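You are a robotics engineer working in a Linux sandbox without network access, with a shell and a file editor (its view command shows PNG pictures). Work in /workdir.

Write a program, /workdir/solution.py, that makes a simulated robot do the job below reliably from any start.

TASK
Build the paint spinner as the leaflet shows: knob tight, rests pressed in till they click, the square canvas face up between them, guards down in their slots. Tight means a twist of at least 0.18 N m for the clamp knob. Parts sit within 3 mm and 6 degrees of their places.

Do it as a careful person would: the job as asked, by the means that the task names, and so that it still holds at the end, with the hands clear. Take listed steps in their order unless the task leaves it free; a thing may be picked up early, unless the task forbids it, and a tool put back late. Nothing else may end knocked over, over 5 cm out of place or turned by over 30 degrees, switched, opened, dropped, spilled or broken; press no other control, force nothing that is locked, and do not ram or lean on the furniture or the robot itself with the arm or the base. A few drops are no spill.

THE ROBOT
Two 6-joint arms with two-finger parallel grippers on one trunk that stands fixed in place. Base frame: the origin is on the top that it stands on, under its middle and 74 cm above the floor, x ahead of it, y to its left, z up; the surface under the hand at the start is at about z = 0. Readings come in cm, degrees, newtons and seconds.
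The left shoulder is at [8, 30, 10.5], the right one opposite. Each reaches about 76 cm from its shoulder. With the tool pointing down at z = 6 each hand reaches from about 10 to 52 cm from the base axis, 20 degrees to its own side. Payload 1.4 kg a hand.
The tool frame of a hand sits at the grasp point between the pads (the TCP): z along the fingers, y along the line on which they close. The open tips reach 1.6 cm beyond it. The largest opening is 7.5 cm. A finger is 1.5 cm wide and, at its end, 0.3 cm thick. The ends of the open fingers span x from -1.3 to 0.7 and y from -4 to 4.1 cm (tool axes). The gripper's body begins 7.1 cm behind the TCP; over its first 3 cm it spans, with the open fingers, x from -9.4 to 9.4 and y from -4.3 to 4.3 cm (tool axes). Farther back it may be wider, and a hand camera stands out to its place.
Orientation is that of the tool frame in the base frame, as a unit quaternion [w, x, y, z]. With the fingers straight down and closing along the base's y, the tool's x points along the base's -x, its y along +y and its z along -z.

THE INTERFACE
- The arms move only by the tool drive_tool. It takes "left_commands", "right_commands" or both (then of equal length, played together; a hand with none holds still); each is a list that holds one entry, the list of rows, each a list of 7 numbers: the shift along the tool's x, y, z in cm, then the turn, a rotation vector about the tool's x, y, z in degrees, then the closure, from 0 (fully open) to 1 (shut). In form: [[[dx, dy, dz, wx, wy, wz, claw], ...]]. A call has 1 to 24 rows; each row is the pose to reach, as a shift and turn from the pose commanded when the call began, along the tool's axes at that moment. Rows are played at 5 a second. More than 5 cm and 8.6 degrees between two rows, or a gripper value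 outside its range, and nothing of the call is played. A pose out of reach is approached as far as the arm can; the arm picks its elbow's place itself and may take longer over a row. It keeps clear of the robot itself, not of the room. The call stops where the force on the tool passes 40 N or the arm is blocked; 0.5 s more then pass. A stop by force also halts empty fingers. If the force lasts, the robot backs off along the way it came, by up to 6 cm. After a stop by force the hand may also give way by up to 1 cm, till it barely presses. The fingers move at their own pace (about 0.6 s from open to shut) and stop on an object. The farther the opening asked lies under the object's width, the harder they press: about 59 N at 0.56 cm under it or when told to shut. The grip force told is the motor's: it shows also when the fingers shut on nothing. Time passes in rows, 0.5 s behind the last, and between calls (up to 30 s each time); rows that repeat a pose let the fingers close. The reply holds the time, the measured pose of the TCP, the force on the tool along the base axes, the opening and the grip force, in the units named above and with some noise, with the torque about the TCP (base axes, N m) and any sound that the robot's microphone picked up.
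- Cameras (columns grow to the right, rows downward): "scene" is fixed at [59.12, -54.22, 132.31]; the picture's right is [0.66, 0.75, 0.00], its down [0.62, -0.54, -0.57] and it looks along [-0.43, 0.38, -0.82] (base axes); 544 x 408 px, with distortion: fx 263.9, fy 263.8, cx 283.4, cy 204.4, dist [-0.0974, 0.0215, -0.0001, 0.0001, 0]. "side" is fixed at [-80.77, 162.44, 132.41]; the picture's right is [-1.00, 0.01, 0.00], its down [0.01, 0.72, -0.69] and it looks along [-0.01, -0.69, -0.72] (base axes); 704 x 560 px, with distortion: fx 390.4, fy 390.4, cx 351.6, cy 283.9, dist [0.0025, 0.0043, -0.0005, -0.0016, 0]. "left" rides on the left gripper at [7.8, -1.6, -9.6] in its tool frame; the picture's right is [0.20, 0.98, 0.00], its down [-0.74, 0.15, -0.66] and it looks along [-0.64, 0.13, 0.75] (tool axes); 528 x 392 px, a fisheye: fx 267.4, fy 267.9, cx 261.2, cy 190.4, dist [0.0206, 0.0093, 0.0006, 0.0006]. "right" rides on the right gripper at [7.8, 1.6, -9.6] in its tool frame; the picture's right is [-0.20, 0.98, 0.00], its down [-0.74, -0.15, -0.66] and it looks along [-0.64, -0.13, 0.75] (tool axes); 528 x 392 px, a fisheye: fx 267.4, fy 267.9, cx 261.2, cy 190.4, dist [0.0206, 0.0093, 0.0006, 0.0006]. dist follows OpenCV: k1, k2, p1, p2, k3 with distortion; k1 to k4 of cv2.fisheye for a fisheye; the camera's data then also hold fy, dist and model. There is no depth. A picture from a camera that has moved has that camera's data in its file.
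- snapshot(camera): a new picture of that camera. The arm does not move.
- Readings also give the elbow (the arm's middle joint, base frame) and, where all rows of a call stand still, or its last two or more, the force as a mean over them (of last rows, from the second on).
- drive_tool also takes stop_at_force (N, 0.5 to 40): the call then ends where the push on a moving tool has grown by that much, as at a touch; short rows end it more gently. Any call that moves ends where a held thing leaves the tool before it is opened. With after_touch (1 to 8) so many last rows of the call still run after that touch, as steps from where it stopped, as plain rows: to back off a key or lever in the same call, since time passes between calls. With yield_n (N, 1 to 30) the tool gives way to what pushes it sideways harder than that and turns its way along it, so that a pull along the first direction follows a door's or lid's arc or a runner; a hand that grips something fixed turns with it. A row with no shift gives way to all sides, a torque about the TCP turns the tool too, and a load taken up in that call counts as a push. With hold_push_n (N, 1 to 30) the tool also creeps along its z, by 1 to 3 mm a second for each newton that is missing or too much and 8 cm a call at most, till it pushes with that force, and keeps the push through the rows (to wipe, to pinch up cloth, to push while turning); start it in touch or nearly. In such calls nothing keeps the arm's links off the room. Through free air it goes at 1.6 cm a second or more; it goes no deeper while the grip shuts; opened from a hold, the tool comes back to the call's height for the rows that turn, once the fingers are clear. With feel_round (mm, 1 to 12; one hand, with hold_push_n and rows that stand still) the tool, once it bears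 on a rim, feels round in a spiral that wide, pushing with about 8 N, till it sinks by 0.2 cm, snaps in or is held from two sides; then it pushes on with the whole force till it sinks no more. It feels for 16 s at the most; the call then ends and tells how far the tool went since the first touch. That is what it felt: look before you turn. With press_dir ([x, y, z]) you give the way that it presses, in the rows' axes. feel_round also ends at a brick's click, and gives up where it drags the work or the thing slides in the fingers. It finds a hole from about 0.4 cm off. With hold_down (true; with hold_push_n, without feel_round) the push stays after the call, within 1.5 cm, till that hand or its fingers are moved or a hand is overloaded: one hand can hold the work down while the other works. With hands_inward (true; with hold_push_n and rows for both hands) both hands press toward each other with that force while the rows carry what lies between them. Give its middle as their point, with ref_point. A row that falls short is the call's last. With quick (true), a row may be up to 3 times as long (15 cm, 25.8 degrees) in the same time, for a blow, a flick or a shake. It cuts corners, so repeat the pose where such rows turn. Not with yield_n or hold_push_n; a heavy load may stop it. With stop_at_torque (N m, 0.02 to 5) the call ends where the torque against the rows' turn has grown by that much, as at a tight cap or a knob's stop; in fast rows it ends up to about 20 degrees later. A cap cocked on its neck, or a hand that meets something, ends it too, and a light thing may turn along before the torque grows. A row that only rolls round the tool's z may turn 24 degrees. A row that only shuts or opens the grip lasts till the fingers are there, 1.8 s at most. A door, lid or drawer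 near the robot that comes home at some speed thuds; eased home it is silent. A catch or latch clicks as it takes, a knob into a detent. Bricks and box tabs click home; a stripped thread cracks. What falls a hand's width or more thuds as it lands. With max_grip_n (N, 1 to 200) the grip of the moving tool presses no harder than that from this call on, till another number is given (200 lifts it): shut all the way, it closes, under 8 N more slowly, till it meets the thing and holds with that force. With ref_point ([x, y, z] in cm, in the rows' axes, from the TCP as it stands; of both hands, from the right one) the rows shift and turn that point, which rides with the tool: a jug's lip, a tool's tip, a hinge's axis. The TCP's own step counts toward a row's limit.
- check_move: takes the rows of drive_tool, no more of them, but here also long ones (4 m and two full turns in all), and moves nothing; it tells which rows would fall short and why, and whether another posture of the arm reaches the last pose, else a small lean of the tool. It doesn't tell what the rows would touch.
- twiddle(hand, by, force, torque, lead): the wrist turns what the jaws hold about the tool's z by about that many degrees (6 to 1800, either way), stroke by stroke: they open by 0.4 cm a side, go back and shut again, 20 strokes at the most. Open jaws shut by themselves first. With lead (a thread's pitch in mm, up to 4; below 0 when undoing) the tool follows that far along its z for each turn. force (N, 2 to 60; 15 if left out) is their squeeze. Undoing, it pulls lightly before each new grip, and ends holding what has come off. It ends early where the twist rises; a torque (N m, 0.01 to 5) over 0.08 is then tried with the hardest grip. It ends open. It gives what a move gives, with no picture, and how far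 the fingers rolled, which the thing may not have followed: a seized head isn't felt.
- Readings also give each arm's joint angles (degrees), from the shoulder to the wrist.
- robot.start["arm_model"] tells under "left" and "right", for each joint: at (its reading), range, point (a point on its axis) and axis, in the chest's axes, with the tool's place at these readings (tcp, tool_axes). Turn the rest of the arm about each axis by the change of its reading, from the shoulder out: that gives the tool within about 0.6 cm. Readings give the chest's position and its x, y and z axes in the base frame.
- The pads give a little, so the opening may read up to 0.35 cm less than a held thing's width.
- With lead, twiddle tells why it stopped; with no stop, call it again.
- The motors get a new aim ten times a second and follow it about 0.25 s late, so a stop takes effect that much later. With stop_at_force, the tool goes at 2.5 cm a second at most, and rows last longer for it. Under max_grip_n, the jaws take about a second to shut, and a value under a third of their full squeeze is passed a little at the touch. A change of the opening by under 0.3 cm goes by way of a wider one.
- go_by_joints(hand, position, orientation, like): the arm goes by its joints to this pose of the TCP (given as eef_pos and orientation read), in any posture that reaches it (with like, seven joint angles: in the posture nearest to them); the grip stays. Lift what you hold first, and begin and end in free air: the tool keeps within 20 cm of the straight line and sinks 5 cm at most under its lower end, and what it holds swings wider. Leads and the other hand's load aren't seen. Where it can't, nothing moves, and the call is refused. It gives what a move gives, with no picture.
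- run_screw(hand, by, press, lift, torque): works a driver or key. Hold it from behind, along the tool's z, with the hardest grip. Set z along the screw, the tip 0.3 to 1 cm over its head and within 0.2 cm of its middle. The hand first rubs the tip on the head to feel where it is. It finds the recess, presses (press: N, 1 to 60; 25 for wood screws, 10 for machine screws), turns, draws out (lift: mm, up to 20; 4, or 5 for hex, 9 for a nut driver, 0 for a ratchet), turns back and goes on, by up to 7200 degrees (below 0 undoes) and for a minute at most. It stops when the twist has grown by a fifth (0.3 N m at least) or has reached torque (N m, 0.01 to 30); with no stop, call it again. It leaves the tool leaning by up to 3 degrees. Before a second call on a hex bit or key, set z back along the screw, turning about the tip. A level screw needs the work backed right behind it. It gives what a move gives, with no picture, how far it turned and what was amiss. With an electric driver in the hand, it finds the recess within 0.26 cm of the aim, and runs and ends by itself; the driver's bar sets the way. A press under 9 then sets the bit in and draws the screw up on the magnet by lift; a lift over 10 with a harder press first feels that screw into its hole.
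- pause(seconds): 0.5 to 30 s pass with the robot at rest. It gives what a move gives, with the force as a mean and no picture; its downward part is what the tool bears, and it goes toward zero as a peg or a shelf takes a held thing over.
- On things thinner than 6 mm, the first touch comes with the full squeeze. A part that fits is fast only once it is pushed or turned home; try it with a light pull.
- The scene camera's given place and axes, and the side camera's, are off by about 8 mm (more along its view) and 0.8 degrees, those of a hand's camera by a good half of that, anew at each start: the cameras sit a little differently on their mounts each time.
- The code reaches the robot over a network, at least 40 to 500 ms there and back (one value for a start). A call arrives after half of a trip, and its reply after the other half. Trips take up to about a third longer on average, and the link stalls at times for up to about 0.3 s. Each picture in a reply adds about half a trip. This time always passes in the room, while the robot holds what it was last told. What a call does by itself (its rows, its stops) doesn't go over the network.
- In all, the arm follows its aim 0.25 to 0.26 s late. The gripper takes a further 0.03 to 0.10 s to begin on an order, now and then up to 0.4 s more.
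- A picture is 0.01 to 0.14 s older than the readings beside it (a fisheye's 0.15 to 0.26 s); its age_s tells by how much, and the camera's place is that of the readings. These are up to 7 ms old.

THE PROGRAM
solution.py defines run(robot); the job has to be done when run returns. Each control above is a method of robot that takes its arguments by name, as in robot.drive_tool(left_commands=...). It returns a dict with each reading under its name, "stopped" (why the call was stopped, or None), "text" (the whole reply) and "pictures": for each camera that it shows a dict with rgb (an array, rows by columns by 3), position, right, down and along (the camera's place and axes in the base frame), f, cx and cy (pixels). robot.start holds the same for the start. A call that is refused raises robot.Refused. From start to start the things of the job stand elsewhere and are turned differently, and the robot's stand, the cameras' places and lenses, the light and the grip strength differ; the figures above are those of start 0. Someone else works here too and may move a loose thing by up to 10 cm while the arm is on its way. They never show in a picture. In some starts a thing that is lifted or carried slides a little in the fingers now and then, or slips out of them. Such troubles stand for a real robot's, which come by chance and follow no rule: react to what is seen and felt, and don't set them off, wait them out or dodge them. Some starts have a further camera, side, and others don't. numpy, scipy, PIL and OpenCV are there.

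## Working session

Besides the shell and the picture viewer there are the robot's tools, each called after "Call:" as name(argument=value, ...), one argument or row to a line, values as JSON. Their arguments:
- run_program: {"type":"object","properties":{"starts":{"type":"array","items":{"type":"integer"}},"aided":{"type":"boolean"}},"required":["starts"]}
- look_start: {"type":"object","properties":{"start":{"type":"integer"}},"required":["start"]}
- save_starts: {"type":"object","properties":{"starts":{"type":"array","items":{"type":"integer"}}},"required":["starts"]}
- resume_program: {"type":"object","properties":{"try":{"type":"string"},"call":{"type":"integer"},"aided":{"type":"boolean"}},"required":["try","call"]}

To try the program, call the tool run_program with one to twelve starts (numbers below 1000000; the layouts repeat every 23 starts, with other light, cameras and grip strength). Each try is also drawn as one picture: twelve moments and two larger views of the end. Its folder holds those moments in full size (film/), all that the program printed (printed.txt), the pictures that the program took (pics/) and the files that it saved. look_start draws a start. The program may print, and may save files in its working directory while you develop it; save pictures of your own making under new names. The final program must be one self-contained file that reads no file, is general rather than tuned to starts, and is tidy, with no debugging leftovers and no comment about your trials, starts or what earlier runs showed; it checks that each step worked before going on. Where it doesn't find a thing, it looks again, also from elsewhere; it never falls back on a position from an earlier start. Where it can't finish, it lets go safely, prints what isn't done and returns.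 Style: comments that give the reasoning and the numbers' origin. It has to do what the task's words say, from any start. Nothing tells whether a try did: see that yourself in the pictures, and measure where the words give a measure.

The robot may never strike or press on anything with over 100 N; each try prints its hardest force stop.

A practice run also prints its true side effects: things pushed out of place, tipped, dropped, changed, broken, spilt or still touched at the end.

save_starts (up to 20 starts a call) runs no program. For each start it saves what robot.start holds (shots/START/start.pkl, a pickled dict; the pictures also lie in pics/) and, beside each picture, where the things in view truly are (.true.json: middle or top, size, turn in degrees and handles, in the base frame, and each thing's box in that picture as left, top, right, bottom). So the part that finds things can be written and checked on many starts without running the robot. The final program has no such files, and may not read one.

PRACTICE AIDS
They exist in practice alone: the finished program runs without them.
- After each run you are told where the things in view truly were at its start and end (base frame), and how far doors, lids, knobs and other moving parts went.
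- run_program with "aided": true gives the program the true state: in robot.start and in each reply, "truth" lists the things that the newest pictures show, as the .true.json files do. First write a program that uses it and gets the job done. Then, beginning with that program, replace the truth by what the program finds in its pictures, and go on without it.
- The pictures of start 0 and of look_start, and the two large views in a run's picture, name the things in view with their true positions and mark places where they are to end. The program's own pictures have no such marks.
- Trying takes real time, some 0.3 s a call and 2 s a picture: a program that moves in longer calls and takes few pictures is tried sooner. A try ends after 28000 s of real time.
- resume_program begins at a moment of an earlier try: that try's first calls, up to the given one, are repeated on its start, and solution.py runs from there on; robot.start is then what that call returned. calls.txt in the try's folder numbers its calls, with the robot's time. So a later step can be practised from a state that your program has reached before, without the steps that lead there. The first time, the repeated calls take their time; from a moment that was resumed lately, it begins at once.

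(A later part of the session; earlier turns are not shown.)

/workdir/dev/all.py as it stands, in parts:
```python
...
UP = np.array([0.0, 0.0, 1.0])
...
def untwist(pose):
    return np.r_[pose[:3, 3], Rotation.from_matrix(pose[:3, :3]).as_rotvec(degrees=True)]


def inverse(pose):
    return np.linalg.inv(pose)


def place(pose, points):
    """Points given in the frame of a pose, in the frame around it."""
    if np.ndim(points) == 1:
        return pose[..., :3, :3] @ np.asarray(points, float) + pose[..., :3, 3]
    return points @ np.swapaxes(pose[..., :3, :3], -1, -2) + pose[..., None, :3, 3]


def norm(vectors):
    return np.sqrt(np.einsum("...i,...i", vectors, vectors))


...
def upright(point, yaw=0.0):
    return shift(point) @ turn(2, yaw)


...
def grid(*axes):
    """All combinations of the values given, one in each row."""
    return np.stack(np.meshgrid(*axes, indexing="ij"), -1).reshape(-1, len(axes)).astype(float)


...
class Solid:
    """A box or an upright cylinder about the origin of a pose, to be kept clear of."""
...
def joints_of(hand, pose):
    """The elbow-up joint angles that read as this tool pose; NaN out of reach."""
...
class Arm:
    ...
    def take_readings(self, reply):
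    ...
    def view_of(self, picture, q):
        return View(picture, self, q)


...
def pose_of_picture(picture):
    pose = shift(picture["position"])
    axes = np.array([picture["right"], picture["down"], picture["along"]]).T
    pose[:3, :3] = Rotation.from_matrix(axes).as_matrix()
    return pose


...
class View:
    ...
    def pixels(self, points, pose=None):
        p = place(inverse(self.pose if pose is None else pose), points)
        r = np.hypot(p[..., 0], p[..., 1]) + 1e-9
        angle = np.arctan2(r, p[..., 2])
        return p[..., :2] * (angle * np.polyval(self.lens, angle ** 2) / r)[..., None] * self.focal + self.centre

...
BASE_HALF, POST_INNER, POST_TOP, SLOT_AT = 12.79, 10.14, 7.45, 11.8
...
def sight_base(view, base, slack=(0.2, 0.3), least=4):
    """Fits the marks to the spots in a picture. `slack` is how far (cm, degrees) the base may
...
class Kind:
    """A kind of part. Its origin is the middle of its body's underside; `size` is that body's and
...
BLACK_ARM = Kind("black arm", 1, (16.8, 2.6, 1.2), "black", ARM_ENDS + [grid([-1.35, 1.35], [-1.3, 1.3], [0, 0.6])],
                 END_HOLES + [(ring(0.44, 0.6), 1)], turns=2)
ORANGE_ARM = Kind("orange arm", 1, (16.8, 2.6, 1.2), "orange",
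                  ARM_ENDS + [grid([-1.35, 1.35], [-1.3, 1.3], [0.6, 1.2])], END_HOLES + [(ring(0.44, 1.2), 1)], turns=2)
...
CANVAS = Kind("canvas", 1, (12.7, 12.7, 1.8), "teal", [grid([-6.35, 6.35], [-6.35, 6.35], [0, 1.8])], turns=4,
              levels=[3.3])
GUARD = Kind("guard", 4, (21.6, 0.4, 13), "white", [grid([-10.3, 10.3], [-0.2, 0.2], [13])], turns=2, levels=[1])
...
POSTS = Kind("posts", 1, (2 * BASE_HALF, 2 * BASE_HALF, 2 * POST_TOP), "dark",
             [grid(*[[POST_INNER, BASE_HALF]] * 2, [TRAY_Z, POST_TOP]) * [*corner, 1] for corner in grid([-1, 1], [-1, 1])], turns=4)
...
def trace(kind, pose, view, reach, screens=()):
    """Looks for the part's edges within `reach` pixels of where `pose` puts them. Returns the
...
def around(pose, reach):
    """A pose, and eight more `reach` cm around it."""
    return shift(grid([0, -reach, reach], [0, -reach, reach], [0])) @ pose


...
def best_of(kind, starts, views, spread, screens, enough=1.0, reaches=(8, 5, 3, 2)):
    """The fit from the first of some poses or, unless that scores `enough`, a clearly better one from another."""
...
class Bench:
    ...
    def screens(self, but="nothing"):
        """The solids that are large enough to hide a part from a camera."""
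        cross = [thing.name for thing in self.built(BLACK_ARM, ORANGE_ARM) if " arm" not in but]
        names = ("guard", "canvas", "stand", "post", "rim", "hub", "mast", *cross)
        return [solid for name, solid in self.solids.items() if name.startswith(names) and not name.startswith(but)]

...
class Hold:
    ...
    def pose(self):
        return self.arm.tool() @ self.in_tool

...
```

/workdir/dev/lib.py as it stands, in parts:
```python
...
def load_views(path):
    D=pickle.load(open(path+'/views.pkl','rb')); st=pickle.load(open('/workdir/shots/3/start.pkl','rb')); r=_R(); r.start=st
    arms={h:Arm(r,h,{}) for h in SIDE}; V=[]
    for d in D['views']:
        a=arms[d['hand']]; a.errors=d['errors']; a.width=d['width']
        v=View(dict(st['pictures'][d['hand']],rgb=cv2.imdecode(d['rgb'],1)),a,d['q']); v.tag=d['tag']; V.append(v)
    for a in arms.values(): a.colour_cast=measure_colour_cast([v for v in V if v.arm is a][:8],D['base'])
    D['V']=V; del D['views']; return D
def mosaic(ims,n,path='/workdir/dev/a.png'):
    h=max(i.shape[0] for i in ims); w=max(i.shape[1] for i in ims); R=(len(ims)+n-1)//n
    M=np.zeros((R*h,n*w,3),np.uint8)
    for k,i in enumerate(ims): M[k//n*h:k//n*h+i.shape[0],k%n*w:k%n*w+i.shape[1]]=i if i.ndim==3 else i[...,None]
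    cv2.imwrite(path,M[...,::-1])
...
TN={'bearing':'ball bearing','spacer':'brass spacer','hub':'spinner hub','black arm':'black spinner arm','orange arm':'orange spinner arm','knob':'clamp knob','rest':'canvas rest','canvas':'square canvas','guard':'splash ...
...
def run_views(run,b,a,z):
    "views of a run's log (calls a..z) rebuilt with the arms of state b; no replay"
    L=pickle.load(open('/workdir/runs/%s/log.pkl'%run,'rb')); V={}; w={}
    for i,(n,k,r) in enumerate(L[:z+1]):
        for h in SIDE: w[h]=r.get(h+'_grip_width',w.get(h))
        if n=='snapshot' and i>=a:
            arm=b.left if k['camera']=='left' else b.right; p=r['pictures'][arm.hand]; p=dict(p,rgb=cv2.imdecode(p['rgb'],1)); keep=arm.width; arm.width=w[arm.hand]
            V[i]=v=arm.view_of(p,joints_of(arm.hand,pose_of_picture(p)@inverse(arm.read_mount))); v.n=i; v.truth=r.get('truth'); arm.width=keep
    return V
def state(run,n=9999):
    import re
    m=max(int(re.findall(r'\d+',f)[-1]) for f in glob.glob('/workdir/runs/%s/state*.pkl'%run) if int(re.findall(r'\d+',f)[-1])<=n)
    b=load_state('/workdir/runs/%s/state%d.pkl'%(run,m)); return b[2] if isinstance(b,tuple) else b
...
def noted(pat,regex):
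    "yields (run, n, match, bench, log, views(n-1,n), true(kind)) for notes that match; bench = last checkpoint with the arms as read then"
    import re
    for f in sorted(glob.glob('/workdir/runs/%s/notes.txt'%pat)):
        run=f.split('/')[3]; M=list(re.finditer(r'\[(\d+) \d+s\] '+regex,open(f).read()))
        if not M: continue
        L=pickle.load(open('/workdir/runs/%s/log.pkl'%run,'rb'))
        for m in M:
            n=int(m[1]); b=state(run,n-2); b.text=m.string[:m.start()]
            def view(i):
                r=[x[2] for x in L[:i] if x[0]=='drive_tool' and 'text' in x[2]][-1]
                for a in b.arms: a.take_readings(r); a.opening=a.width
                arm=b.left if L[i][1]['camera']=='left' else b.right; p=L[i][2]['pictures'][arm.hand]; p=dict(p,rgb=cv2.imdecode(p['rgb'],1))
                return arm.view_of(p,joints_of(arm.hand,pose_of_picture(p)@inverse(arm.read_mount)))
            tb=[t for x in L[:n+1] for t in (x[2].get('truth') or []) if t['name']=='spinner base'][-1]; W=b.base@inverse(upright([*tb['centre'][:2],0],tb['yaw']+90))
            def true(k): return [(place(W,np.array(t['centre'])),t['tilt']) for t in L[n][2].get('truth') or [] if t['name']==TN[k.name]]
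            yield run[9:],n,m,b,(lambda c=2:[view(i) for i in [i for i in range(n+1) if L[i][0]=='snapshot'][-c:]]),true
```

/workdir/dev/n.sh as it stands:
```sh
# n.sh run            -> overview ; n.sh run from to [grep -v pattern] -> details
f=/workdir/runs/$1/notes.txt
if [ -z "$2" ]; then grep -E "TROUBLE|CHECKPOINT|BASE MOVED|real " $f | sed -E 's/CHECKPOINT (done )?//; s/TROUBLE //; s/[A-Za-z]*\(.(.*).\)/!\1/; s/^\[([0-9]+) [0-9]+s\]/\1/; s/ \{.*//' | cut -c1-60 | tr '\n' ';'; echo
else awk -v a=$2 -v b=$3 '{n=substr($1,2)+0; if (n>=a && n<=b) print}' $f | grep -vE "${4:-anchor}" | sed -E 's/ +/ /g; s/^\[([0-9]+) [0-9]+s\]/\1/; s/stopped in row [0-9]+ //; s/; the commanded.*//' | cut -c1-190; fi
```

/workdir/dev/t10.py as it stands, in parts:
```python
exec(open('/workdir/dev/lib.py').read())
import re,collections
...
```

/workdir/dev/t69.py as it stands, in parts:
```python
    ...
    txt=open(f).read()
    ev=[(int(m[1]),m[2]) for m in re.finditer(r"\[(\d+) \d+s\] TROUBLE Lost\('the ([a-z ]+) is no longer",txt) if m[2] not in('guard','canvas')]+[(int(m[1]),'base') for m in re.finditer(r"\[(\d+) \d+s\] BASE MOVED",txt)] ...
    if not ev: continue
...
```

```bash
cd /workdir/dev; cat > t75.py <<'E'
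# collects anchor-by-posts cases -> afits.pkl
exec(open('/workdir/dev/lib.py').read())
import re
out=[]
for pat in ('029_*','03*'):
  for f in sorted(glob.glob('/workdir/runs/%s/notes.txt'%pat)):
    run=f.split('/')[3]; txt=open(f).read()
    M=list(re.finditer(r'\[(\d+) \d+s\] anchor posts (\w+) ([\d.]+) ([\d.]+)\n(?:\[\d+ \d+s\] anchor \w+ 0 \[(.*?)\])?',txt))
    if not M: continue
    L=pickle.load(open('/workdir/runs/%s/log.pkl'%run,'rb')); last=None
    moved=[int(x) for x in re.findall(r'\[(\d+) \d+s\] BASE MOVED',txt)]
    for m in M:
        n=int(m[1]); hand=m[2]
        if moved and n>moved[0]: break
        i=[i for i in range(n+1) if L[i][0]=='snapshot' and L[i][1]['camera']==hand][-1]
        b=state(run,n-2)
        r=[x[2] for x in L[:i] if x[0]=='drive_tool' and 'text' in x[2]][-1]
        for a in b.arms: a.take_readings(r); a.opening=a.width
        arm=b.left if hand=='left' else b.right; p=L[i][2]['pictures'][hand]
        q=joints_of(hand,pose_of_picture(p)@inverse(arm.read_mount))
        key=(hand,q.round(-1).tobytes())
        TB=[t for x in L[:n+1] for t in (x[2].get('truth') or []) if t['name']=='spinner base']
        if norm(np.subtract(TB[0]['centre'],TB[-1]['centre']))>.15: continue
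        held=re.findall(r'== (\w+) (?:arm )?\d+ (\w+)',txt[:m.start()])[-1]
        out.append(dict(run=run,n=n,hand=hand,pic=p,q=q,qs=[a.q for a in b.arms],ws=[a.width for a in b.arms],shown=float(m[3]),score=float(m[4]),off=m[5] and np.array(m[5].split(),float),held=held,
                        truth=L[i][2].get('truth'),tb=TB[-1]))
pickle.dump(out,open('afits.pkl','wb'))
print(len(out))
O=np.array([np.r_[c['off'],c['shown'],c['score']] for c in out if c['off'] is not None])
print(np.percentile(norm(O[:,:2]),[50,90,95,99,100]),np.percentile(abs(O[:,2]),[50,90,95,99,100]))
for c in out:
    if c['off'] is not None and (norm(c['off'][:2])>.45 or abs(c['off'][2])>.4): print(c['run'][9:],c['n'],c['hand'],c['held'],c['shown'],c['score'],c['off'])
E
time python3 t75.py
```

```text
1500
[0.16 0.37 0.45 0.64 1.32] [0.09 0.24 0.29 0.41 0.58]
142 706 left ('guard', 'right') 0.27 0.8 [ 0.3   0.34 -0.26]
142 723 left ('guard', 'right') 0.25 0.81 [ 0.32  0.32 -0.26]
143 375 right ('knob', 'right') 0.25 0.88 [-0.12 -0.47 -0.25]
143 435 right ('rest', 'right') 0.25 0.77 [-0.3  -0.34 -0.21]
143 480 right ('rest', 'right') 0.25 0.81 [-0.28 -0.39 -0.18]
143 517 right ('rest', 'right') 0.25 0.86 [-0.29 -0.49 -0.26]
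143 529 right ('rest', 'right') 0.25 0.83 [-0.36 -0.47 -0.25]
146 378 left ('knob', 'right') 0.28 0.56 [-0.05 -0.16  0.47]
147 591 left ('rest', 'right') 0.12 0.9 [-0.38  0.43 -0.33]
151 524 right ('knob', 'right') 0.12 0.85 [-0.41  0.19 -0.22]
152 787 right ('guard', 'left') 0.82 0.77 [ 0.06 -0.07 -0.42]
152 797 right ('guard', 'left') 0.71 0.77 [ 0.07 -0.   -0.41]
152 867 left ('guard', 'right') 0.48 0.5 [-0.29 -0.41 -0.12]
152 876 left ('guard', 'right') 0.53 0.52 [-0.65  0.01 -0.1 ]
152 879 left ('guard', 'right') 0.47 0.5 [-0.55 -0.11 -0.1 ]
152 884 left ('guard', 'right') 0.44 0.53 [-0.64 -0.01 -0.1 ]
152 887 left ('guard', 'right') 0.42 0.52 [-0.22 -0.4  -0.16]
152 894 left ('guard', 'right') 0.4 0.54 [-0.61  0.02 -0.15]
154 151 left ('spacer', 'right') 0.44 0.69 [-0.46 -0.08 -0.22]
154 175 left ('bearing', 'right') 0.43 0.65 [-0.53 -0.04 -0.16]
154 182 left ('bearing', 'right') 0.4 0.62 [-0.54 -0.02 -0.13]
154 188 left ('bearing', 'right') 0.41 0.63 [-0.54 -0.02 -0.13]
154 317 left ('knob', 'right') 0.35 0.58 [-0.39  0.36  0.16]
155 497 right ('knob', 'right') 0.25 0.8 [-0.42 -0.43 -0.31]
155 544 right ('rest', 'right') 0.25 0.77 [-0.39 -0.49 -0.3 ]
155 590 right ('rest', 'right') 0.25 0.79 [-0.38 -0.4  -0.29]
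155 638 right ('rest', 'right') 0.25 0.8 [-0.4  -0.44 -0.3 ]
159 116 left ('bearing', 'right') 0.47 0.66 [-0.62 -0.18  0.11]
159 119 left ('bearing', 'right') 0.43 0.67 [-0.61 -0.18  0.08]
159 123 left ('bearing', 'right') 0.43 0.6 [-0.53 -0.07  0.1 ]
159 129 left ('bearing', 'right') 0.43 0.56 [-0.6  -0.02  0.07]
159 141 left ('spacer', 'right') 0.53 0.62 [-0.54 -0.03  0.15]
159 144 left ('spacer', 'right') 0.46 0.61 [-0.45 -0.05  0.1 ]
159 148 left ('spacer', 'right') 0.45 0.63 [-0.47 -0.17  0.1 ]
159 154 left ('spacer', 'right') 0.45 0.58 [-0.61 -0.06  0.05]
159 827 left ('guard', 'right') 0.49 0.52 [-0.38 -0.41 -0.39]
159 830 left ('guard', 'right') 0.43 0.52 [-0.85  0.03 -0.21]
159 835 left ('guard', 'right') 0.41 0.57 [-0.89  0.06 -0.21]
159 838 left ('guard', 'right') 0.41 0.51 [-0.84  0.09 -0.18]
159 845 left ('guard', 'right') 0.35 0.53 [-0.86  0.14 -0.23]
160 230 left ('black', 'right') 0.41 0.67 [-0.24  0.04  0.42]
167 448 right ('rest', 'right') 0.25 0.8 [-0.43 -0.21 -0.24]
167 515 right ('rest', 'right') 0.25 0.79 [-0.43 -0.18 -0.24]
167 528 right ('rest', 'right') 0.25 0.8 [-0.45 -0.15 -0.26]
167 615 right ('rest', 'right') 0.25 0.8 [-0.43 -0.23 -0.23]
174 881 right ('guard', 'left') 0.64 0.55 [-0.09 -0.04 -0.48]
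174 887 right ('guard', 'left') 0.61 0.58 [-0.06 -0.05 -0.44]
174 906 right ('guard', 'left') 0.47 0.59 [-0.01  0.03 -0.42]
174 1019 left ('guard', 'right') 0.59 0.75 [ 0.12 -0.19 -0.41]
174 1022 left ('guard', 'right') 0.57 0.64 [ 0.18 -0.27 -0.43]
175 172 left ('spacer', 'right') 0.45 0.67 [ 0.1  -0.44 -0.11]
175 208 left ('bearing', 'right') 0.44 0.72 [ 0.05 -0.72 -0.14]
175 234 left ('hub', 'right') 0.45 0.68 [-0.02 -0.48 -0.08]
175 239 left ('hub', 'right') 0.44 0.7 [-0.01 -0.64 -0.1 ]
177 178 left ('spacer', 'right') 0.63 0.5 [ 0.62 -1.16 -0.  ]
177 205 left ('bearing', 'right') 0.57 0.51 [ 0.6  -1.15 -0.05]
177 210 left ('bearing', 'right') 0.55 0.56 [ 0.61 -1.15 -0.05]
179 678 left ('guard', 'left') 0.17 0.89 [-0.01 -0.14  0.41]
183 709 right ('guard', 'left') 0.71 0.64 [-0.13 -0.2  -0.41]
183 712 right ('guard', 'left') 0.69 0.65 [-0.11 -0.21 -0.42]
183 719 right ('guard', 'left') 0.68 0.64 [-0.09 -0.23 -0.45]
185 779 left ('guard', 'left') 0.11 0.91 [ 0.87 -0.06 -0.03]
186 373 right ('knob', 'right') 0.47 0.62 [-0.31 -0.05 -0.58]
191 675 left ('guard', 'left') 0.14 0.66 [ 0.1  -0.22  0.41]
191 699 left ('guard', 'right') 0.49 0.58 [-0.42 -0.22 -0.1 ]
191 704 left ('guard', 'right') 0.43 0.61 [-0.76  0.06 -0.05]
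193 523 left ('rest', 'right') 0.1 0.87 [-0.42  0.24 -0.29]
193 578 left ('rest', 'right') 0.11 0.88 [-0.44  0.13 -0.28]
194 563 left ('rest', 'right') 0.14 0.78 [-0.38  0.3  -0.28]
194 735 left ('guard', 'left') 0.15 0.81 [ 0.4  -0.28 -0.19]
195 752 left ('guard', 'right') 0.56 0.6 [ 0.19 -0.46 -0.44]
195 757 left ('guard', 'right') 0.54 0.62 [ 0.2  -0.44 -0.48]
198 163 left ('spacer', 'right') 0.54 0.6 [-0.45  0.24  0.22]
198 192 left ('bearing', 'right') 0.58 0.59 [-0.34  0.31  0.22]
198 215 left ('hub', 'right') 0.6 0.57 [-0.35  0.48  0.3 ]
198 226 left ('hub', 'right') 0.56 0.6 [-0.35  0.42  0.28]
200 745 right ('guard', 'left') 0.41 0.53 [ 0.28  0.56 -0.15]
200 748 right ('guard', 'left') 0.39 0.51 [-0.51 -0.29 -0.17]
200 755 right ('guard', 'left') 0.35 0.55 [ 0.15  0.43 -0.15]
real	0m15.882s
user	0m12.687s
sys	0m2.637s
```

```bash
cd /workdir/dev; cat >> lib.py <<'E'
def afit(c):
    b=state(c['run'],c['n']-2)
    for a,q,w in zip(b.arms,c['qs'],c['ws']): a.q,a.width,a.opening=q,w,w
    arm=b.left if c['hand']=='left' else b.right
    v=arm.view_of(dict(c['pic'],rgb=cv2.imdecode(c['pic']['rgb'],1)),c['q'])
    W=b.base@inverse(upright([*c['tb']['centre'][:2],0],c['tb']['yaw']+90)); S=[]
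    for k in (GUARD,CANVAS,ORANGE_ARM,BLACK_ARM):
        if c['held'][0] in k.name:
            for t in c['truth'] or []:
                P=W@upright(t['centre'],t['yaw'])
                if t['name']==TN[k.name] and norm((P-b.base)[:2,3])<13: S.append(Solid(P,k.size/2+.3))
    return b,v,[*S,*b.screens(('post','rim')),arm.other]
E
cat > t76.py <<'E'
exec(open('/workdir/dev/lib.py').read())
A=pickle.load(open('afits.pkl','rb')); ims=[]
for s in sys.argv[1:]:
    r,n=s.split(':'); c=[c for c in A if c['run'][9:]==r and c['n']==int(n)][-1]; b,v,S=afit(c)
    seen,score=best_of(POSTS, around(b.base, 0.8), [v], [0.25, 0.25, 0.15, 0.2, 0.2, 0.4], S, 0.55)
    im=cv2.resize(v.rgb,None,fx=2,fy=2,interpolation=cv2.INTER_CUBIC)
    for P,nom in ((b.base,1),(seen,0)):
        tr=trace(POSTS,P,v,2.5,S); px=v.pixels(place(P,tr[0]))*2+.5
        for p,m in zip(px,tr[3]/(1+(tr[2]/1.2)**4)): cv2.circle(im,tuple((p*8).round().astype(int)),7,(0,160,255) if nom else (int(255*(1-m)),int(255*m),0),-1,cv2.LINE_AA,3)
    lo=np.maximum(px.min(0)-25,0).astype(int); hi=(px.max(0)+25).astype(int); im=im[lo[1]:hi[1],lo[0]:hi[0]]
    f=min(640/im.shape[1],480/im.shape[0]); ims.append(cv2.resize(im,None,fx=f,fy=f,interpolation=cv2.INTER_AREA)); print(s,score,untwist(inverse(b.base)@seen))
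mosaic(ims,2)
E
python3 t76.py 191:704 159:116 177:178 198:215
```

```text
191:704 0.6045760325656244 [-0.73  0.15 -0.08 -0.04 -0.01 -1.27]
159:116 0.6636278746252207 [-0.64 -0.17  0.13  0.17  0.53 -0.05]
177:178 0.5049789029887698 [ 0.62 -1.14  0.01  0.26  0.03 -0.23]
198:215 0.5653945064449838 [-0.31  0.52  0.26  0.09 -0.06  0.3 ]
```

View /workdir/dev/a.png

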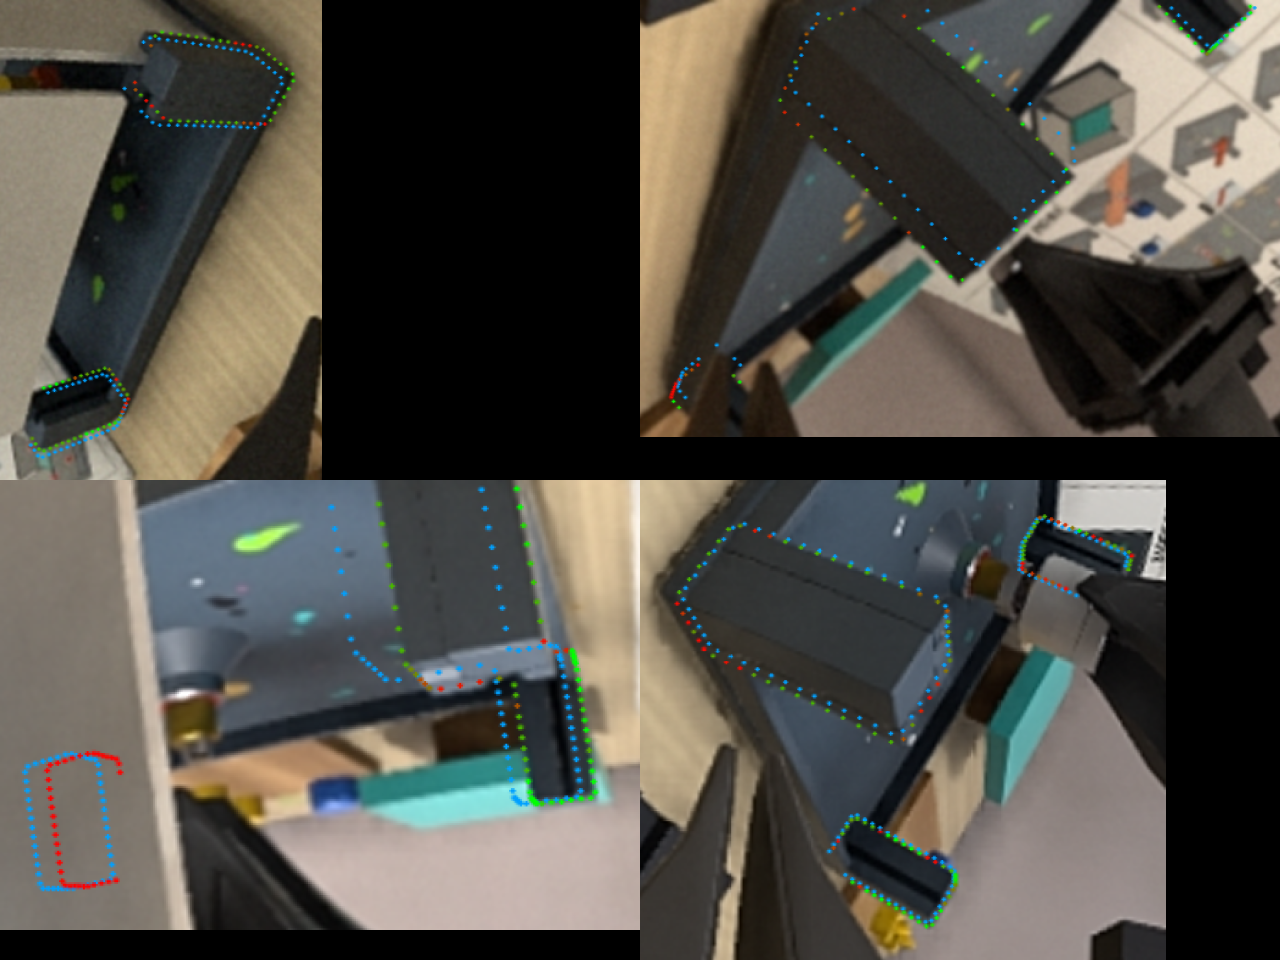

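```bash
cd /workdir/dev; sed -n '/# The guards/,$p' src/70_build.py; sed -n '/def find_base/,/def get_ready/p;/def look_again/,$p' src/50_bench.py
```

```text
    def find_base(self, arm):
        points = grid([32, 38, 44], np.arange(-34, 10, 4), [TRAY_Z])
        wanted = np.ones(len(points))
        for _ in range(8):
            view = self.look_over(arm, points, wanted)
            guess = guess_base(view, UNCALIBRATED)
            sighting = guess is not None and sight_base(view, guess, (3, 5), 9)
            if sighting:
                self.sightings[arm].append(sighting)
                return flattened(view.pose @ sighting.seen)
            wanted[view.shows(points)] *= 0.4
        raise Trouble("the spinner base is not to be seen")

    def calibrate_arm(self, arm):
        """Looks at the base from seven postures, as unlike each other as can be."""
        is_known, sightings = self.base is not None, self.sightings[arm]
        if not is_known:
            self.base = self.find_base(arm)
        taken, sighting = [arm.q], True
        for _ in range(14):
            with contextlib.suppress(OutOfReach, ValueError):
                q, cameras = self.camera_postures(arm, self.base[:3, 3], 28, 52, width=0.6, count=40000)
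                good = (self.sharpness(self.narrow_view[arm], cameras, place(self.base, MARK_POINTS)) - 3).clip(0, 3).sum(1)
                q = q[good >= min(0.85 * good.max(), *np.sort(good)[-25 if sighting else -6:])]
                unlike = norm((q[:, None] - taken) * [2, 1, 1, 1.5, 1.5, 0.7]).min(1)
                taken.append(q[(unlike - 0.15 * np.abs(q - arm.q).max(1)).argmax()])
                arm.travel(taken[-1], 0.5, 3)
            view = self.look(arm)
            guess = self.base if len(sightings) >= 3 else guess_base(view, UNCALIBRATED)
            sighting = guess is not None and sight_base(view, guess, (3, 5), 8)
            if sighting:
                sightings.append(sighting)
                self.base = calibrate(arm, self.fingers[arm], sightings, self.base, is_known)
            if len(sightings) == 7:
                break
        if len(sightings) < 4:
            raise Trouble(f"the {arm.hand} camera does not make out the base")
        for view in self.views:
            view.update_pose()
        arm.colour_cast = measure_colour_cast([s.view for s in sightings], self.base)

    def get_ready(self):
    def look_again(self, near=None):
        """Takes stock anew, of the whole bench or `near` some places. Older pictures no longer count."""
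        self.views, self.mistaken = [], []
        for arm in (self.right, self.left):
            self.cover(arm, 10 if near is None else 4, near)
        # Parts that lean are hard to make out from afar, so they are not given up for that.
        for thing in [thing for thing in self.things if not thing.is_built_in and tilt(thing.pose) < 8]:
            views, screens = self.views_of(thing.kind, thing.pose)[:4], self.screens(thing.kind.name)
            if len(views) > 1 and norm(views[1].eye - thing.middle) < 40:
                if fit_part(thing.kind, thing.pose, views, [0.2, 0.2, 0.05, 0.1, 0.1, 1], (3, 2), screens)[1] < 0.4:
                    self.put(thing, None)
        self.recognise_all()

    def find(self, kind):
        """A loose part of this kind whose place is sure. One that is missing is looked for in the
        pictures at hand, then twice more all over the bench."""
        for search in range(7):
            for thing in sorted(self.loose(kind), key=lambda thing: (not thing.is_sure, -thing.score)):
                if not thing.is_sure:
                    self.inspect(thing, search > 2)
                if thing.is_sure:
                    return thing
            if search in (2, 4):
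                self.look_again()
            else:
                self.recognise(kind, 0.15)
        raise Trouble(f"no {kind.name} is to be seen")
```

```bash
cd /workdir/dev; sed -n '/def plan_canvas/,$p' src/70_build.py
```

```text
    def plan_canvas(self):
        """The canvas is held by an edge with a nearly level hand, so the cross is turned to suit that hand."""
        canvas, options = self.find(CANVAS), []
        seat = Seat(self, self.built(ORANGE_ARM)[0], shift(CANVAS_Z * UP) @ symmetries(CANVAS), 1.2)
        for angle in [0] if norm((canvas.pose - self.base)[:2, 3]) < BASE_HALF else range(-40, 50, 10):
            self.spin(angle)
            hold = self.plan_hold(canvas, seat)
            options.append((hold.cost + 0.3 * bool(angle) if hold else np.inf, angle))
            self.spin(-angle)
        note('canvas', options)
        self.turn_cross(min(options)[1])
        hold = self.plan_hold(canvas, seat)
        if not hold:
            raise Trouble("no hand can take the canvas")
        return hold

    def lay_canvas(self, hold):
        """The far edge goes down between the pins first. Then the hand sinks as it opens, and the canvas lies flat."""
        arm = hold.arm
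        self.hover(hold)
        self.slide(hold, -0.15)
        raised = place(hold.pose, hold.holding[:3, 3])[2] - hold.holding[2, 3] - CANVAS_Z
        arm.grip(hold.width + 0.5)
        arm.straight(shift(-max(raised, 0.05) * UP) @ arm.tool(arm.aim), 0.25, 1)

    def plan_guard(self):
        """The wrists' stops leave few ways into the far slots, and guards in the stand or in other slots bar some.
        So the whole series of moves is searched, best first. A guard may go on from one slot to another,
        by another grip or the other hand."""
        self.find(GUARD)
        guards = [thing for thing in self.things if thing.kind is GUARD]
        slots = turn(2, [0, 90, 180, 270]) @ upright([SLOT_AT, 0, TRAY_Z], 90)
        places = np.array([*self.base @ slots, *(guard.pose for guard in guards)])
        start = tuple(int(np.argmax(norm((places - guard.pose)[:, :3, 3]) < 1.5)) for guard in guards)

        def arrange(state):
            for guard, number in zip(guards, state):
                guard.is_built_in = number < 4
                self.put(guard, places[number])

        queue, seen, first_moves = [(0, start, 0, None)], set(), {}
        while queue:
            cost, state, _, first = heapq.heappop(queue)
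            first_moves.setdefault(sum(number < 4 for number in state), first)
            if max(state) < 4:
                break
            if frozenset(state) not in seen:
                seen.add(frozenset(state))
                arrange(state)
                for i, slot in itertools.product(range(len(guards)), set(range(4)) - set(state)):
                    then = state[:i] + (slot,) + state[i + 1:]
                    seat = Seat(self, None, slots[slot] @ symmetries(GUARD), POST_TOP - TRAY_Z)
                    hold = frozenset(then) not in seen and self.plan_hold(guards[i], seat)
                    if hold:
                        heapq.heappush(queue, (cost + hold.cost + (3 if state[i] < 4 else -5), then, len(seen), first or hold))
        arrange(start)
        note('guards', start, state, len(seen))
        if len(first_moves) == 1:
            raise Trouble("no hand can bring a guard to a free slot")
        return first_moves[max(first_moves)]

    @staticmethod
    def has_followed(hold, slack):
        """Whether both lower corners of a guard have gone down with the command. If one has not, the guard
        is circled on it, by 9 mm along and 6 mm across. The wrist takes up half of that, at under 3 N, which leaves
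        the base standing."""
        arm, corners = hold.arm, place(hold.in_tool, GUARD_CORNERS)
        tool, radii = arm.tool(arm.aim), np.r_[np.linspace(0.3, 0.9, 17), 0.4, 0]

        def lag():
            note(' lag', place(arm.tool() - tool, corners)[:, 2], sense(arm), tell(GUARD))
            return place(arm.tool() - tool, corners)[:, 2].max()

        if lag() > slack:
            circles = place(turn(2, 45 * np.arange(len(radii))), [1, 0, 0]) * np.outer(radii, [1, 0.65, 0]) @ hold.goal[:3, :3].T
            arm.follow(arm.joints_for(shift(circles) @ tool), 1)
        return lag() < slack

    def slot_in(self, hold):
        """Lowers a guard by stages. If one end bore on its post, a long push would not end by force:
        the wrist would give way and the guard would swing down between the posts."""
        arm, depth = hold.arm, hold.seat.depth
        for attempt in range(6):
            self.hover(hold, 0.55)
            for deep in (0.6, 1.4, 3, depth - 0.2):
                if deep < 2:
                    self.slide(hold, depth - deep)
                else:
                    self.aim(hold)
                    corners = place(inverse(hold.goal) @ hold.pose, GUARD_CORNERS)
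                    if tilt(hold.pose) > 3.5 or np.abs(corners[:, 1]).max() > 0.75:
                        break
                    arm.straight(hold.tool_at(depth - deep), 0.5, 2)
                if not self.has_followed(hold, 0.25 + 0.1 * deep):
                    break
            else:
                return self.set_down(hold)
            arm.straight(shift((deep + 2) * UP) @ arm.tool(arm.aim), 0.7, 2)
            arm.accept_position()
            self.post_watcher(hold, attempt % 2)
        raise Trouble("the guard does not go into its slots")


def run(robot):
    builder = Builder(robot)
    steps = builder.steps()
    try:
        builder.survey()
        while steps:
            builder.install(*steps[0][1:])
            checkpoint('done ' + steps[0][0], builder)
            steps.pop(0)
    except (*MISHAPS, robot.Refused) as trouble:
        print(f"Stopped: {trouble}. Not done: {', '.join(name for name, *_ in steps)}.")
    for arm in sorted(builder.arms, key=lambda arm: -arm.tool()[2, 3]):
        try:
            arm.park()
        except (Trouble, robot.Refused) as trouble:
            print(f"The {arm.hand} arm is not parked: {trouble}.")
```

```bash
cd /workdir/dev; sh n.sh 031_start191 790 1030 'lag|slide|anchor posts' | sed -E 's/ \| gua (-11.7|-0.1,11|0.1,-11)[^|]*//g' | cut -c1-130 | head -70
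```

```text
792 anchor right 0 [0.2 0.41 0.01]
792 held guard 0.61 [ 0.59 -0.1 0.08 -0.05 -0.49 -0.15] (11.91 -0.27 10.20 t0.4 y-89.5)| gua 11.3,-0.2 z10.2 y-92 t1| gua 0.1,-11.
798 anchor right 0 [-0.11 0.51 -0.04]
798 held guard 0.66 [-0.1 -0.01 0.11 -0.15 -0.26 -0.13] (11.77 0.01 8.50 t0.2 y-90.3)| gua 11.3,0.0 z8.4 y-93 t0| gua 0.1,-11.6 z1
804 anchor right 0 [-0.11 0.47 -0.01]
804 held guard 0.66 [ 0.06 -0.06 -0.03 -0.13 -0.43 -0.19] (11.93 -0.18 9.96 t1.0 y-90.2)| gua 11.2,-0.2 z9.9 y-93 t1| gua 0.1,-11.
810 anchor right 0 [-0.02 0.46 -0.03]
810 held guard 0 [-0. 0. 0. -0. 0. -0.] (11.67 0.25 8.27 t0.4 y-89.7) UNSEEN| gua 11.2,0.1 z8.1 y-92 t1| gua 0.1,-11.6 z1.3 y0 t0
813 anchor right 0 [-0.08 0.7 -0.1 ]
813 held guard 0.59 [-0.04 -0. -0.05 0.13 1.4 -0.02] (11.68 0.28 8.24 t1.8 y-89.7)| gua 11.2,0.1 z8.1 y-92 t1| gua 0.1,-11.6 z1.3 
822 anchor right 0 [0.04 0.44 0.13]
822 held guard 0.6 [ 0.21 -0.1 0.13 -0.24 -0.49 -0.09] (11.41 -0.19 9.56 t1.2 y-90.8)| gua 11.0,0.0 z9.3 y-93 t1| gua 0.1,-11.6 z1
828 anchor right 0 [0.1 0.53 0.02]
828 held guard 0.62 [-0.14 -0. -0.01 -0.13 -1.01 -0.13] (11.92 0.18 8.01 t0.4 y-89.7)| gua 11.6,0.3 z8.0 y-92 t0| gua 0.1,-11.6 z1
837 anchor right 0 [0.03 0.51 0.13]
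837 held guard 0.64 [-0.04 -0.19 -0.12 -0.19 0.51 -0.17] (11.86 -0.24 9.58 t0.3 y-90.5)| gua 11.2,-0.2 z9.6 y-93 t0| gua 0.1,-11.6
841 anchor right 0 [-0.02 0.58 0.02]
841 held guard 0.63 [ 0.08 -0.07 0.08 -0.16 -0.01 -0.16] (11.94 0.14 8.58 t0.5 y-89.7)| gua 11.4,0.1 z8.4 y-92 t1| gua 0.1,-11.6 z
848 anchor right 0 [ 0.83 0.85 -0.2 ]
848 held guard 0.43 [ 0.41 -0.45 -0.22 0.04 0.36 0.08] (11.31 -0.29 9.84 t0.7 y-90.3)| gua 11.1,0.1 z9.9 y-93 t1| gua -0.0,-11.6 z
854 anchor right 0 [ 0.57 0.67 -0.28]
854 held guard 0.42 [ 1.22 -0.21 -0.16 -0.2 1.01 0.25] (12.43 -1.76 8.76 t0.8 y-89.8)| gua 11.9,-0.1 z8.9 y-93 t2| gua -0.0,-11.6 
863 anchor right 0 [ 0.52 0.7 -0.44]
863 held guard 0.43 [-0.96 -0.24 0.33 -0.19 -0.28 0.07] (11.15 0.75 10.10 t0.4 y-90.4)| gua 10.9,1.4 z9.9 y-93 t2| gua -0.0,-11.6 
866 held guard 0.48 [-1.38 -0.05 -0.08 -0.05 -2.13 0.06] (12.19 1.34 8.12 t1.8 y-89.7)| gua 11.9,0.8 z8.2 y-92 t1| gua -0.0,-11.6 
871 TROUBLE Trouble('the guard does not go into its slots') 
892 measure guard 103 0.37 [ 1.02 -0.26 0.05 -0.88 0.28 -0.82]
892 guards (3, 2, 1, 7) (3, 2, 1, 0) 1
892 == guard 103 left 8.77 [ 0.95 0. -0.31] [-3.44 0. 11.42] 2.6 (11.80 -0.00 1.30 t0.0 y-90.0)
895 sight guard 0.43 [ 0.02 0.02 -0.07]
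897 sight guard 0.49 [ 0. 0.16 -0.04]
898 gripped 0.34 [-0.02 -0.07 -0.02 0.59 0.16 0.59]
904 anchor right 0 [-0.1 0.7 0.04]
904 held guard 0.62 [ 1.28 -0.16 0.06 -0.21 0.62 -0.04] (12.27 -1.14 10.47 t0.5 y-89.1)| gua 11.5,-1.2 z10.4 y-92 t1| gua -0.1,-11
909 anchor right 0 [-0.17 0.72 0.02]
909 held guard 0.58 [ 0.04 0.04 -0.17 0.01 -0.19 -0.07] (12.04 -0.11 8.44 t0.6 y-90.3)| gua 11.4,-0.2 z8.6 y-93 t1| gua -0.1,-11.6
918 anchor right 0 [-0.01 0.61 0.06]
918 held guard 0.62 [ 0.01 -0.08 0.25 -0.26 0.44 -0.08] (12.03 -0.07 10.39 t0.1 y-90.0)| gua 11.5,-0.1 z10.3 y-93 t1| gua -0.1,-11
924 anchor right 0 [-0.11 0.65 0.01]
924 held guard 0.63 [-0.04 0.12 -0.08 0.01 -0.43 0. ] (12.14 -0.02 8.42 t0.6 y-89.4)| gua 11.6,-0.0 z8.5 y-92 t1| gua -0.1,-11.6 z
932 held guard 0 [ 0. 0. 0. 0. -0. 0.] (11.56 0.08 9.31 t0.3 y-90.7) UNSEEN| gua 11.0,0.0 z9.3 y-93 t1| gua -0.1,-11.6 z1.3 y0 t0
935 anchor right 0 [ 0.05 0.49 -0.14]
935 held guard 0.59 [ 0.16 -0.06 -0.01 -0.29 0.35 -0.08] (11.50 -0.07 9.26 t0.2 y-90.8)| gua 11.0,0.0 z9.3 y-93 t1| gua -0.1,-11.6
939 held guard 0.69 [-0.73 0.01 -0.15 0.04 -0.75 0.05] (12.04 0.58 8.18 t0.2 y-89.0)| gua 11.7,-0.0 z8.2 y-92 t0| gua -0.1,-11.6 z
948 anchor right 0 [-0.01 0.52 -0.06]
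948 held guard 0.33 [ 0.79 -0.14 0.16 -0.07 0.45 -0. ] (12.08 -0.99 10.17 t1.2 y-90.5)| gua 11.5,-0.9 z10.1 y-93 t2| gua -0.1,-11.
952 anchor right 0 [-0.04 0.55 -0.09]
952 held guard 0.66 [-0.1 0.06 -0.11 -0.16 0.04 -0.03] (11.95 0.27 8.54 t0.2 y-89.8)| gua 11.4,0.3 z8.5 y-92 t1| gua -0.1,-11.6 z1
960 held guard 0.62 [-0.53 -0.03 0.23 -0.08 -0.68 0.06] (11.73 0.63 10.23 t1.6 y-90.2)| gua 11.1,0.1 z10.0 y-93 t2| gua -0.1,-11.6
964 anchor right 0 [0.45 0.35 0.01]
964 held guard 0 [-0. 0. 0. -0. 0. 0.] (11.66 -0.11 8.39 t0.3 y-89.9) UNSEEN| gua 11.4,-0.6 z8.2 y-92 t1| gua -0.1,-11.6 z1.3 y0 t
968 anchor right 0 [-0.09 0.56 0.03]
968 held guard 0.62 [ 0.47 0.07 -0.07 -0.13 -0.23 -0.02] (11.69 -0.56 8.19 t0.4 y-89.9)| gua 11.3,-0.6 z8.1 y-92 t1| gua -0.1,-11.
974 anchor right 0 [-0.02 0.59 0.04]
974 held guard 0.62 [ 0.18 -0.05 0.04 -0.24 0.25 -0.12] (11.21 -0.37 9.81 t0.3 y-90.6)| gua 10.7,-0.3 z9.7 y-93 t1| gua -0.1,-11.6
980 anchor right 0 [0. 0.52 0.07]
980 held guard 0.63 [-0.13 0.02 -0.06 -0.21 0.27 -0.08] (12.00 -0.10 8.97 t0.6 y-90.0)| gua 11.5,-0.1 z8.9 y-92 t1| gua -0.1,-11.6
986 TROUBLE Trouble('the guard does not go into its slots') 
1006 measure guard 103 0.59 [-0.01 -0.09 0.03 2.32 -0.06 -0.52]
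1006 guards (3, 2, 1, 7) (3, 0, 1, 2) 2
1006 == guard 102 left 3.97 [ 0.95 0. -0.31] [-3.44 0. 11.42] 2.6 (11.80 -0.00 1.30 t0.0 y-90.0)
1009 sight guard 0.43 [0.38 0.25 0.49]
1014 sight guard 0.49 [-0.15 -0.02 -0.07]
1015 gripped 0.34 [ 0.15 0. -0.06 0.05 -0.35 1.44]
1024 held guard 0.64 [ 0.3 0.01 -0.25 0.19 -0.1 0.15] (11.87 -0.19 9.36 t0.4 y-89.4) | gua 11.3,-1.2 z9.3 y-92 t1| gua -0.1,-11.6 
1027 Traceback (most recent call last):
1027 real 3534 cpu 173 {'drive_tool': 2695, 'snapshot': 442}
```

```bash
cd /workdir/dev; sed -n '/def add_base/,/def move_base/p;/def screens/,/def cover/p' src/50_bench.py; grep -n -B3 -A3 "^BASE_HALF\|^TRAY_Z\|POST_INNER" src/30_view.py | head -30; sed -i 's/lo=np.maximum(px.min(0)-25,0).astype(int); hi=(px.max(0)+25).astype(int); im=im\[lo\[1\]:hi\[1\],lo\[0\]:hi\[0\]\]/pass/' t76.py; python3 t76.py 191:703 200:745 195:752 185:779
```

```text
    def add_base(self):
        solids = self.solids
        solids["tray"] = Solid.spanning([-BASE_HALF, -BASE_HALF, 0], [BASE_HALF, BASE_HALF, TRAY_Z], self.base)
        solids["seat"] = Solid(self.base @ shift(UP), [1.5, 1.5, SEAT_Z - 1.15], True)
        solids["pin"] = Solid(self.base @ shift(PIN_TOP / 2 * UP), [0.5, 0.5, PIN_TOP / 2], True)
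        for side in range(4):
            frame = self.base @ turn(2, 90 * side)
            solids[f"rim {side}"] = Solid.spanning([11, -BASE_HALF, 0], [BASE_HALF, BASE_HALF, 2.7], frame)
            solids[f"post {side}"] = Solid.spanning([POST_INNER, POST_INNER, 0], [BASE_HALF, BASE_HALF, POST_TOP], frame)

    def move_base(self, base):
    def screens(self, but="nothing"):
        """The solids that are large enough to hide a part from a camera."""
        cross = [thing.name for thing in self.built(BLACK_ARM, ORANGE_ARM) if " arm" not in but]
        names = ("guard", "canvas", "stand", "post", "rim", "hub", "mast", *cross)
        return [solid for name, solid in self.solids.items() if name.startswith(names) and not name.startswith(but)]

    def cover(self, arm, count, near=None):
101-    ((0.51, 0.06, 1.60), (-0.71, -0.02, 1.34), 1, -1), ((-0.71, -0.02, 1.34), (-5.34, 0.25, -3.86), 1, -1)]
102-
103-# The spinner base in its own frame (origin on the bench under the pin), measured from pictures.
104:TRAY_Z, SEAT_Z, PIN_TOP = 1.3, 2.5, 5.5
105:BASE_HALF, POST_INNER, POST_TOP, SLOT_AT = 12.79, 10.14, 7.45, 11.8
106-# The paint marks printed on its tray, as the leaflet also shows them: x, y and area.
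107-MARKS = np.array([
108-    (10.87, -3.58, 0.59), (8.62, 1.97, 1.09), (8.74, -1.47, 0.10), (8.13, -4.33, 0.10), (5.69, 7.01, 1.16),
191:703 0.7335127986364997 [-0.05 -0.11 -0.    0.17  0.   -0.46]
200:745 0.60497907704489 [ 0.34  0.64 -0.15  0.11 -0.05  0.48]
195:752 0.7368164611637804 [-0.25 -0.11 -0.33 -0.11 -0.08 -0.44]Traceback (most recent call last):
  File "/workdir/dev/t76.py", line 8, in <module>
    tr=trace(POSTS,P,v,2.5,S); px=v.pixels(place(P,tr[0]))*2+.5
                                                   ~~^^^
TypeError: 'NoneType' object is not subscriptable
```

View /workdir/dev/a.png

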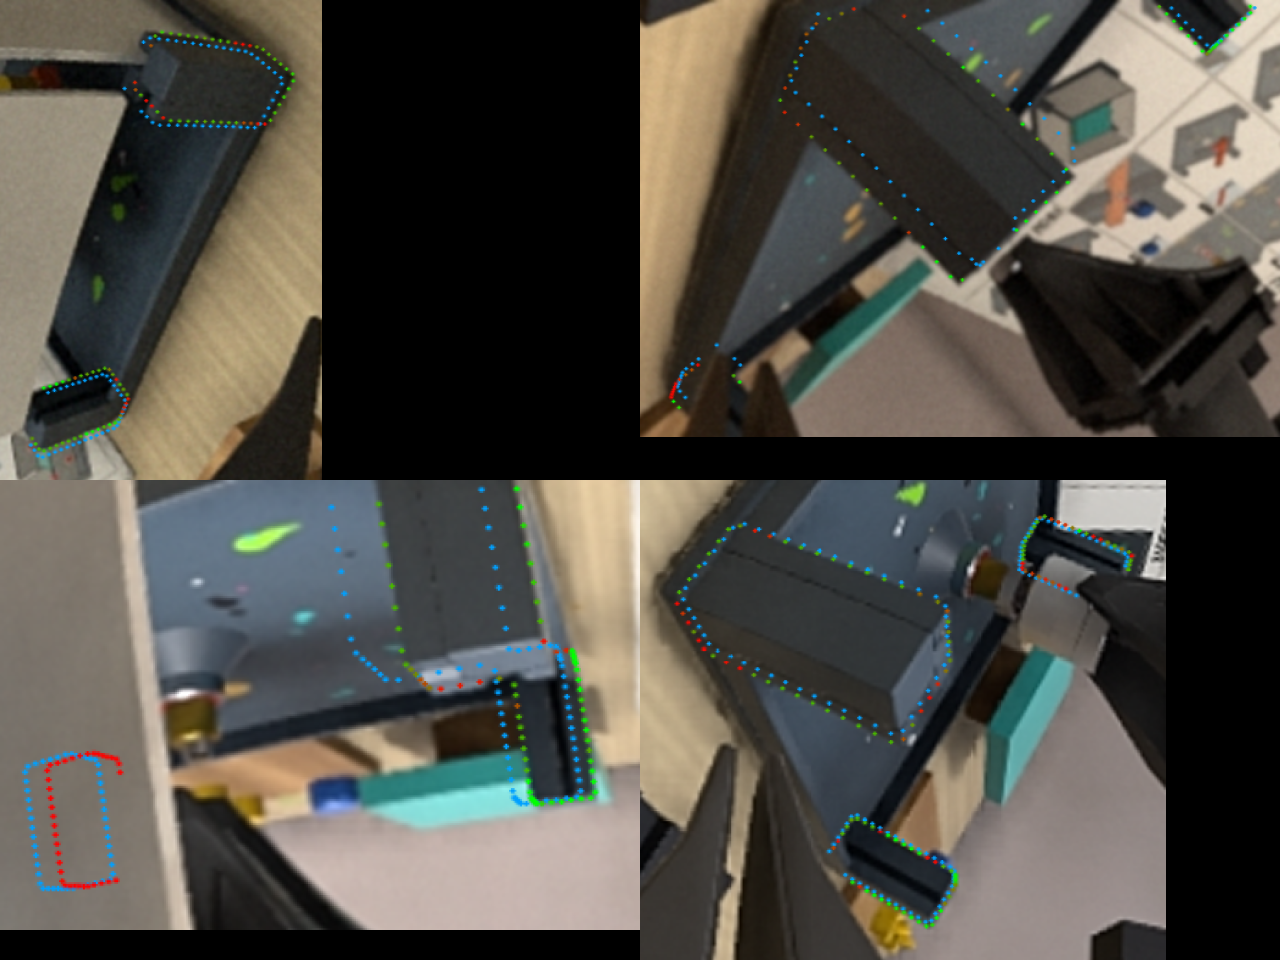

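```bash
cd /workdir/dev; cat > t77.py <<'E'
exec(open('/workdir/dev/lib.py').read())
rows=[]; ims=[]
RIM=Kind("rim",1,(26,26,2*POST_TOP),"dark",[grid([-12.9,12.9],[-12.9,12.9],[0,2.6])],turns=4)
for run in ['031_start%d'%s for s in (184,185,187,188,191,193,194,195,198,200)]:
    b=state(run,110); V=run_views(run,b,10,330)
    for n,v in V.items():
        s=sight_base(v,b.base)
        if not s or s.marks<9: continue
        v.pose=b.base@inverse(v.pose@s.seen)@v.pose
        S=b.screens('rim'); tr=trace(RIM,b.base,v,4,S)
        if not tr: continue
        P,N,off,m,_=tr; at=v.pixels(place(b.base,P))
        side=(abs(P[:,:2])>12.85)*np.sign(P[:,:2])
        dh=((v.pixels(place(b.base,P+.01*np.c_[side,0*off]))-at)*N).sum(1)/.01; dz=((v.pixels(place(b.base,P+.01*UP))-at)*N).sum(1)/.01
        ok=(m>.6)&(abs(P[:,:2]).min(1)<9.5)
        rows+=list(np.c_[dh,dz,np.ones(len(P)),off,P[:,2]][ok])
R=np.array(rows)
for z in (0,2.6):
    A=R[abs(R[:,4]-z)<.01]; f=least_squares(lambda x:A[:,:3]@x-A[:,3],np.zeros(3),loss='cauchy',f_scale=.4); print(z,len(A),f.x,np.percentile(abs(f.fun),[50,80,95]))
E
python3 t77.py
```

```text
0 5535 [-0.06  0.61  0.06] [0.38 2.51 6.06]
2.6 42978 [-0.03 -0.17 -0.59] [0.28 0.77 2.6 ]
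```

```bash
cd /workdir/dev; sed -i 's/\[-12.9,12.9\],\[-12.9,12.9\],\[0,2.6\]/[-12.79,12.79],[-12.79,12.79],[.5,2.45]/; s/>12.85/>12.75/; s/for z in (0,2.6)/for z in (.5,2.45)/' t77.py; python3 t77.py; cat > t78.py <<'E'
exec(open('/workdir/dev/lib.py').read())
A=pickle.load(open('afits.pkl','rb')); ims=[]
class Frame(Kind):
    def outline(self, eye):
        a=POSTS.outline(eye); r=RIM.outline(eye); keep=abs(r[0][:,:2]).min(1)<POST_INNER
        keep&=np.arange(len(keep))%2==0
        return tuple(np.concatenate([x,y[keep]]) for x,y in zip(a,r))
RIM=Kind("rim",1,POSTS.size,"dark",[grid([-12.79,12.79],[-12.79,12.79],[.5,2.45])],turns=4)
ALL=Kind("posts",1,POSTS.size,"dark",POSTS.pieces+RIM.pieces,turns=4)
if __name__=='__main__':
  for s in sys.argv[1:]:
    r,n=s.split(':'); c=[c for c in A if c['run'][9:]==r and c['n']==int(n)][-1]; b,v,S=afit(c)
    seen,score=best_of(ALL, around(b.base, 0.8), [v], [0.25, 0.25, 0.15, 0.2, 0.2, 1.5], S, 0.55)
    im=cv2.resize(v.rgb,None,fx=2,fy=2,interpolation=cv2.INTER_CUBIC)
    for P,nom in ((seen,0),):
        tr=trace(ALL,P,v,2.5,S)
        if not tr: continue
        px=v.pixels(place(P,tr[0]))*2+.5
        for p,m in zip(px,tr[3]/(1+(tr[2]/1.2)**4)): cv2.circle(im,tuple((p*8).round().astype(int)),10,(0,160,255) if nom else (int(255*(1-m)),int(255*m),0),-1,cv2.LINE_AA,3)
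    f=min(640/im.shape[1],480/im.shape[0]); ims.append(cv2.resize(im,None,fx=f,fy=f,interpolation=cv2.INTER_AREA)); print(s,score,untwist(inverse(b.base)@seen))
  mosaic(ims,2)
E
python3 t78.py 191:703 191:704 200:745 195:751
```

```text
0.5 6620 [-0.01  0.04  0.38] [0.36 1.21 3.22]
2.45 43153 [ 0.08 -0.02 -0.61] [0.29 0.91 2.87]
191:703 0.7374879578931847 [ 0.02  0.12  0.01  0.08 -0.   -1.66]
191:704 0.8131594430176226 [-0.27 -0.25 -0.13 -0.04  0.07 -0.29]
200:745 0.5895859265202412 [-0.03  0.31 -0.13  0.08 -0.09 -1.11]
195:751 0.9970321202161581 [ 0.02 -0.12  0.02  0.07 -0.01 -0.62]
```

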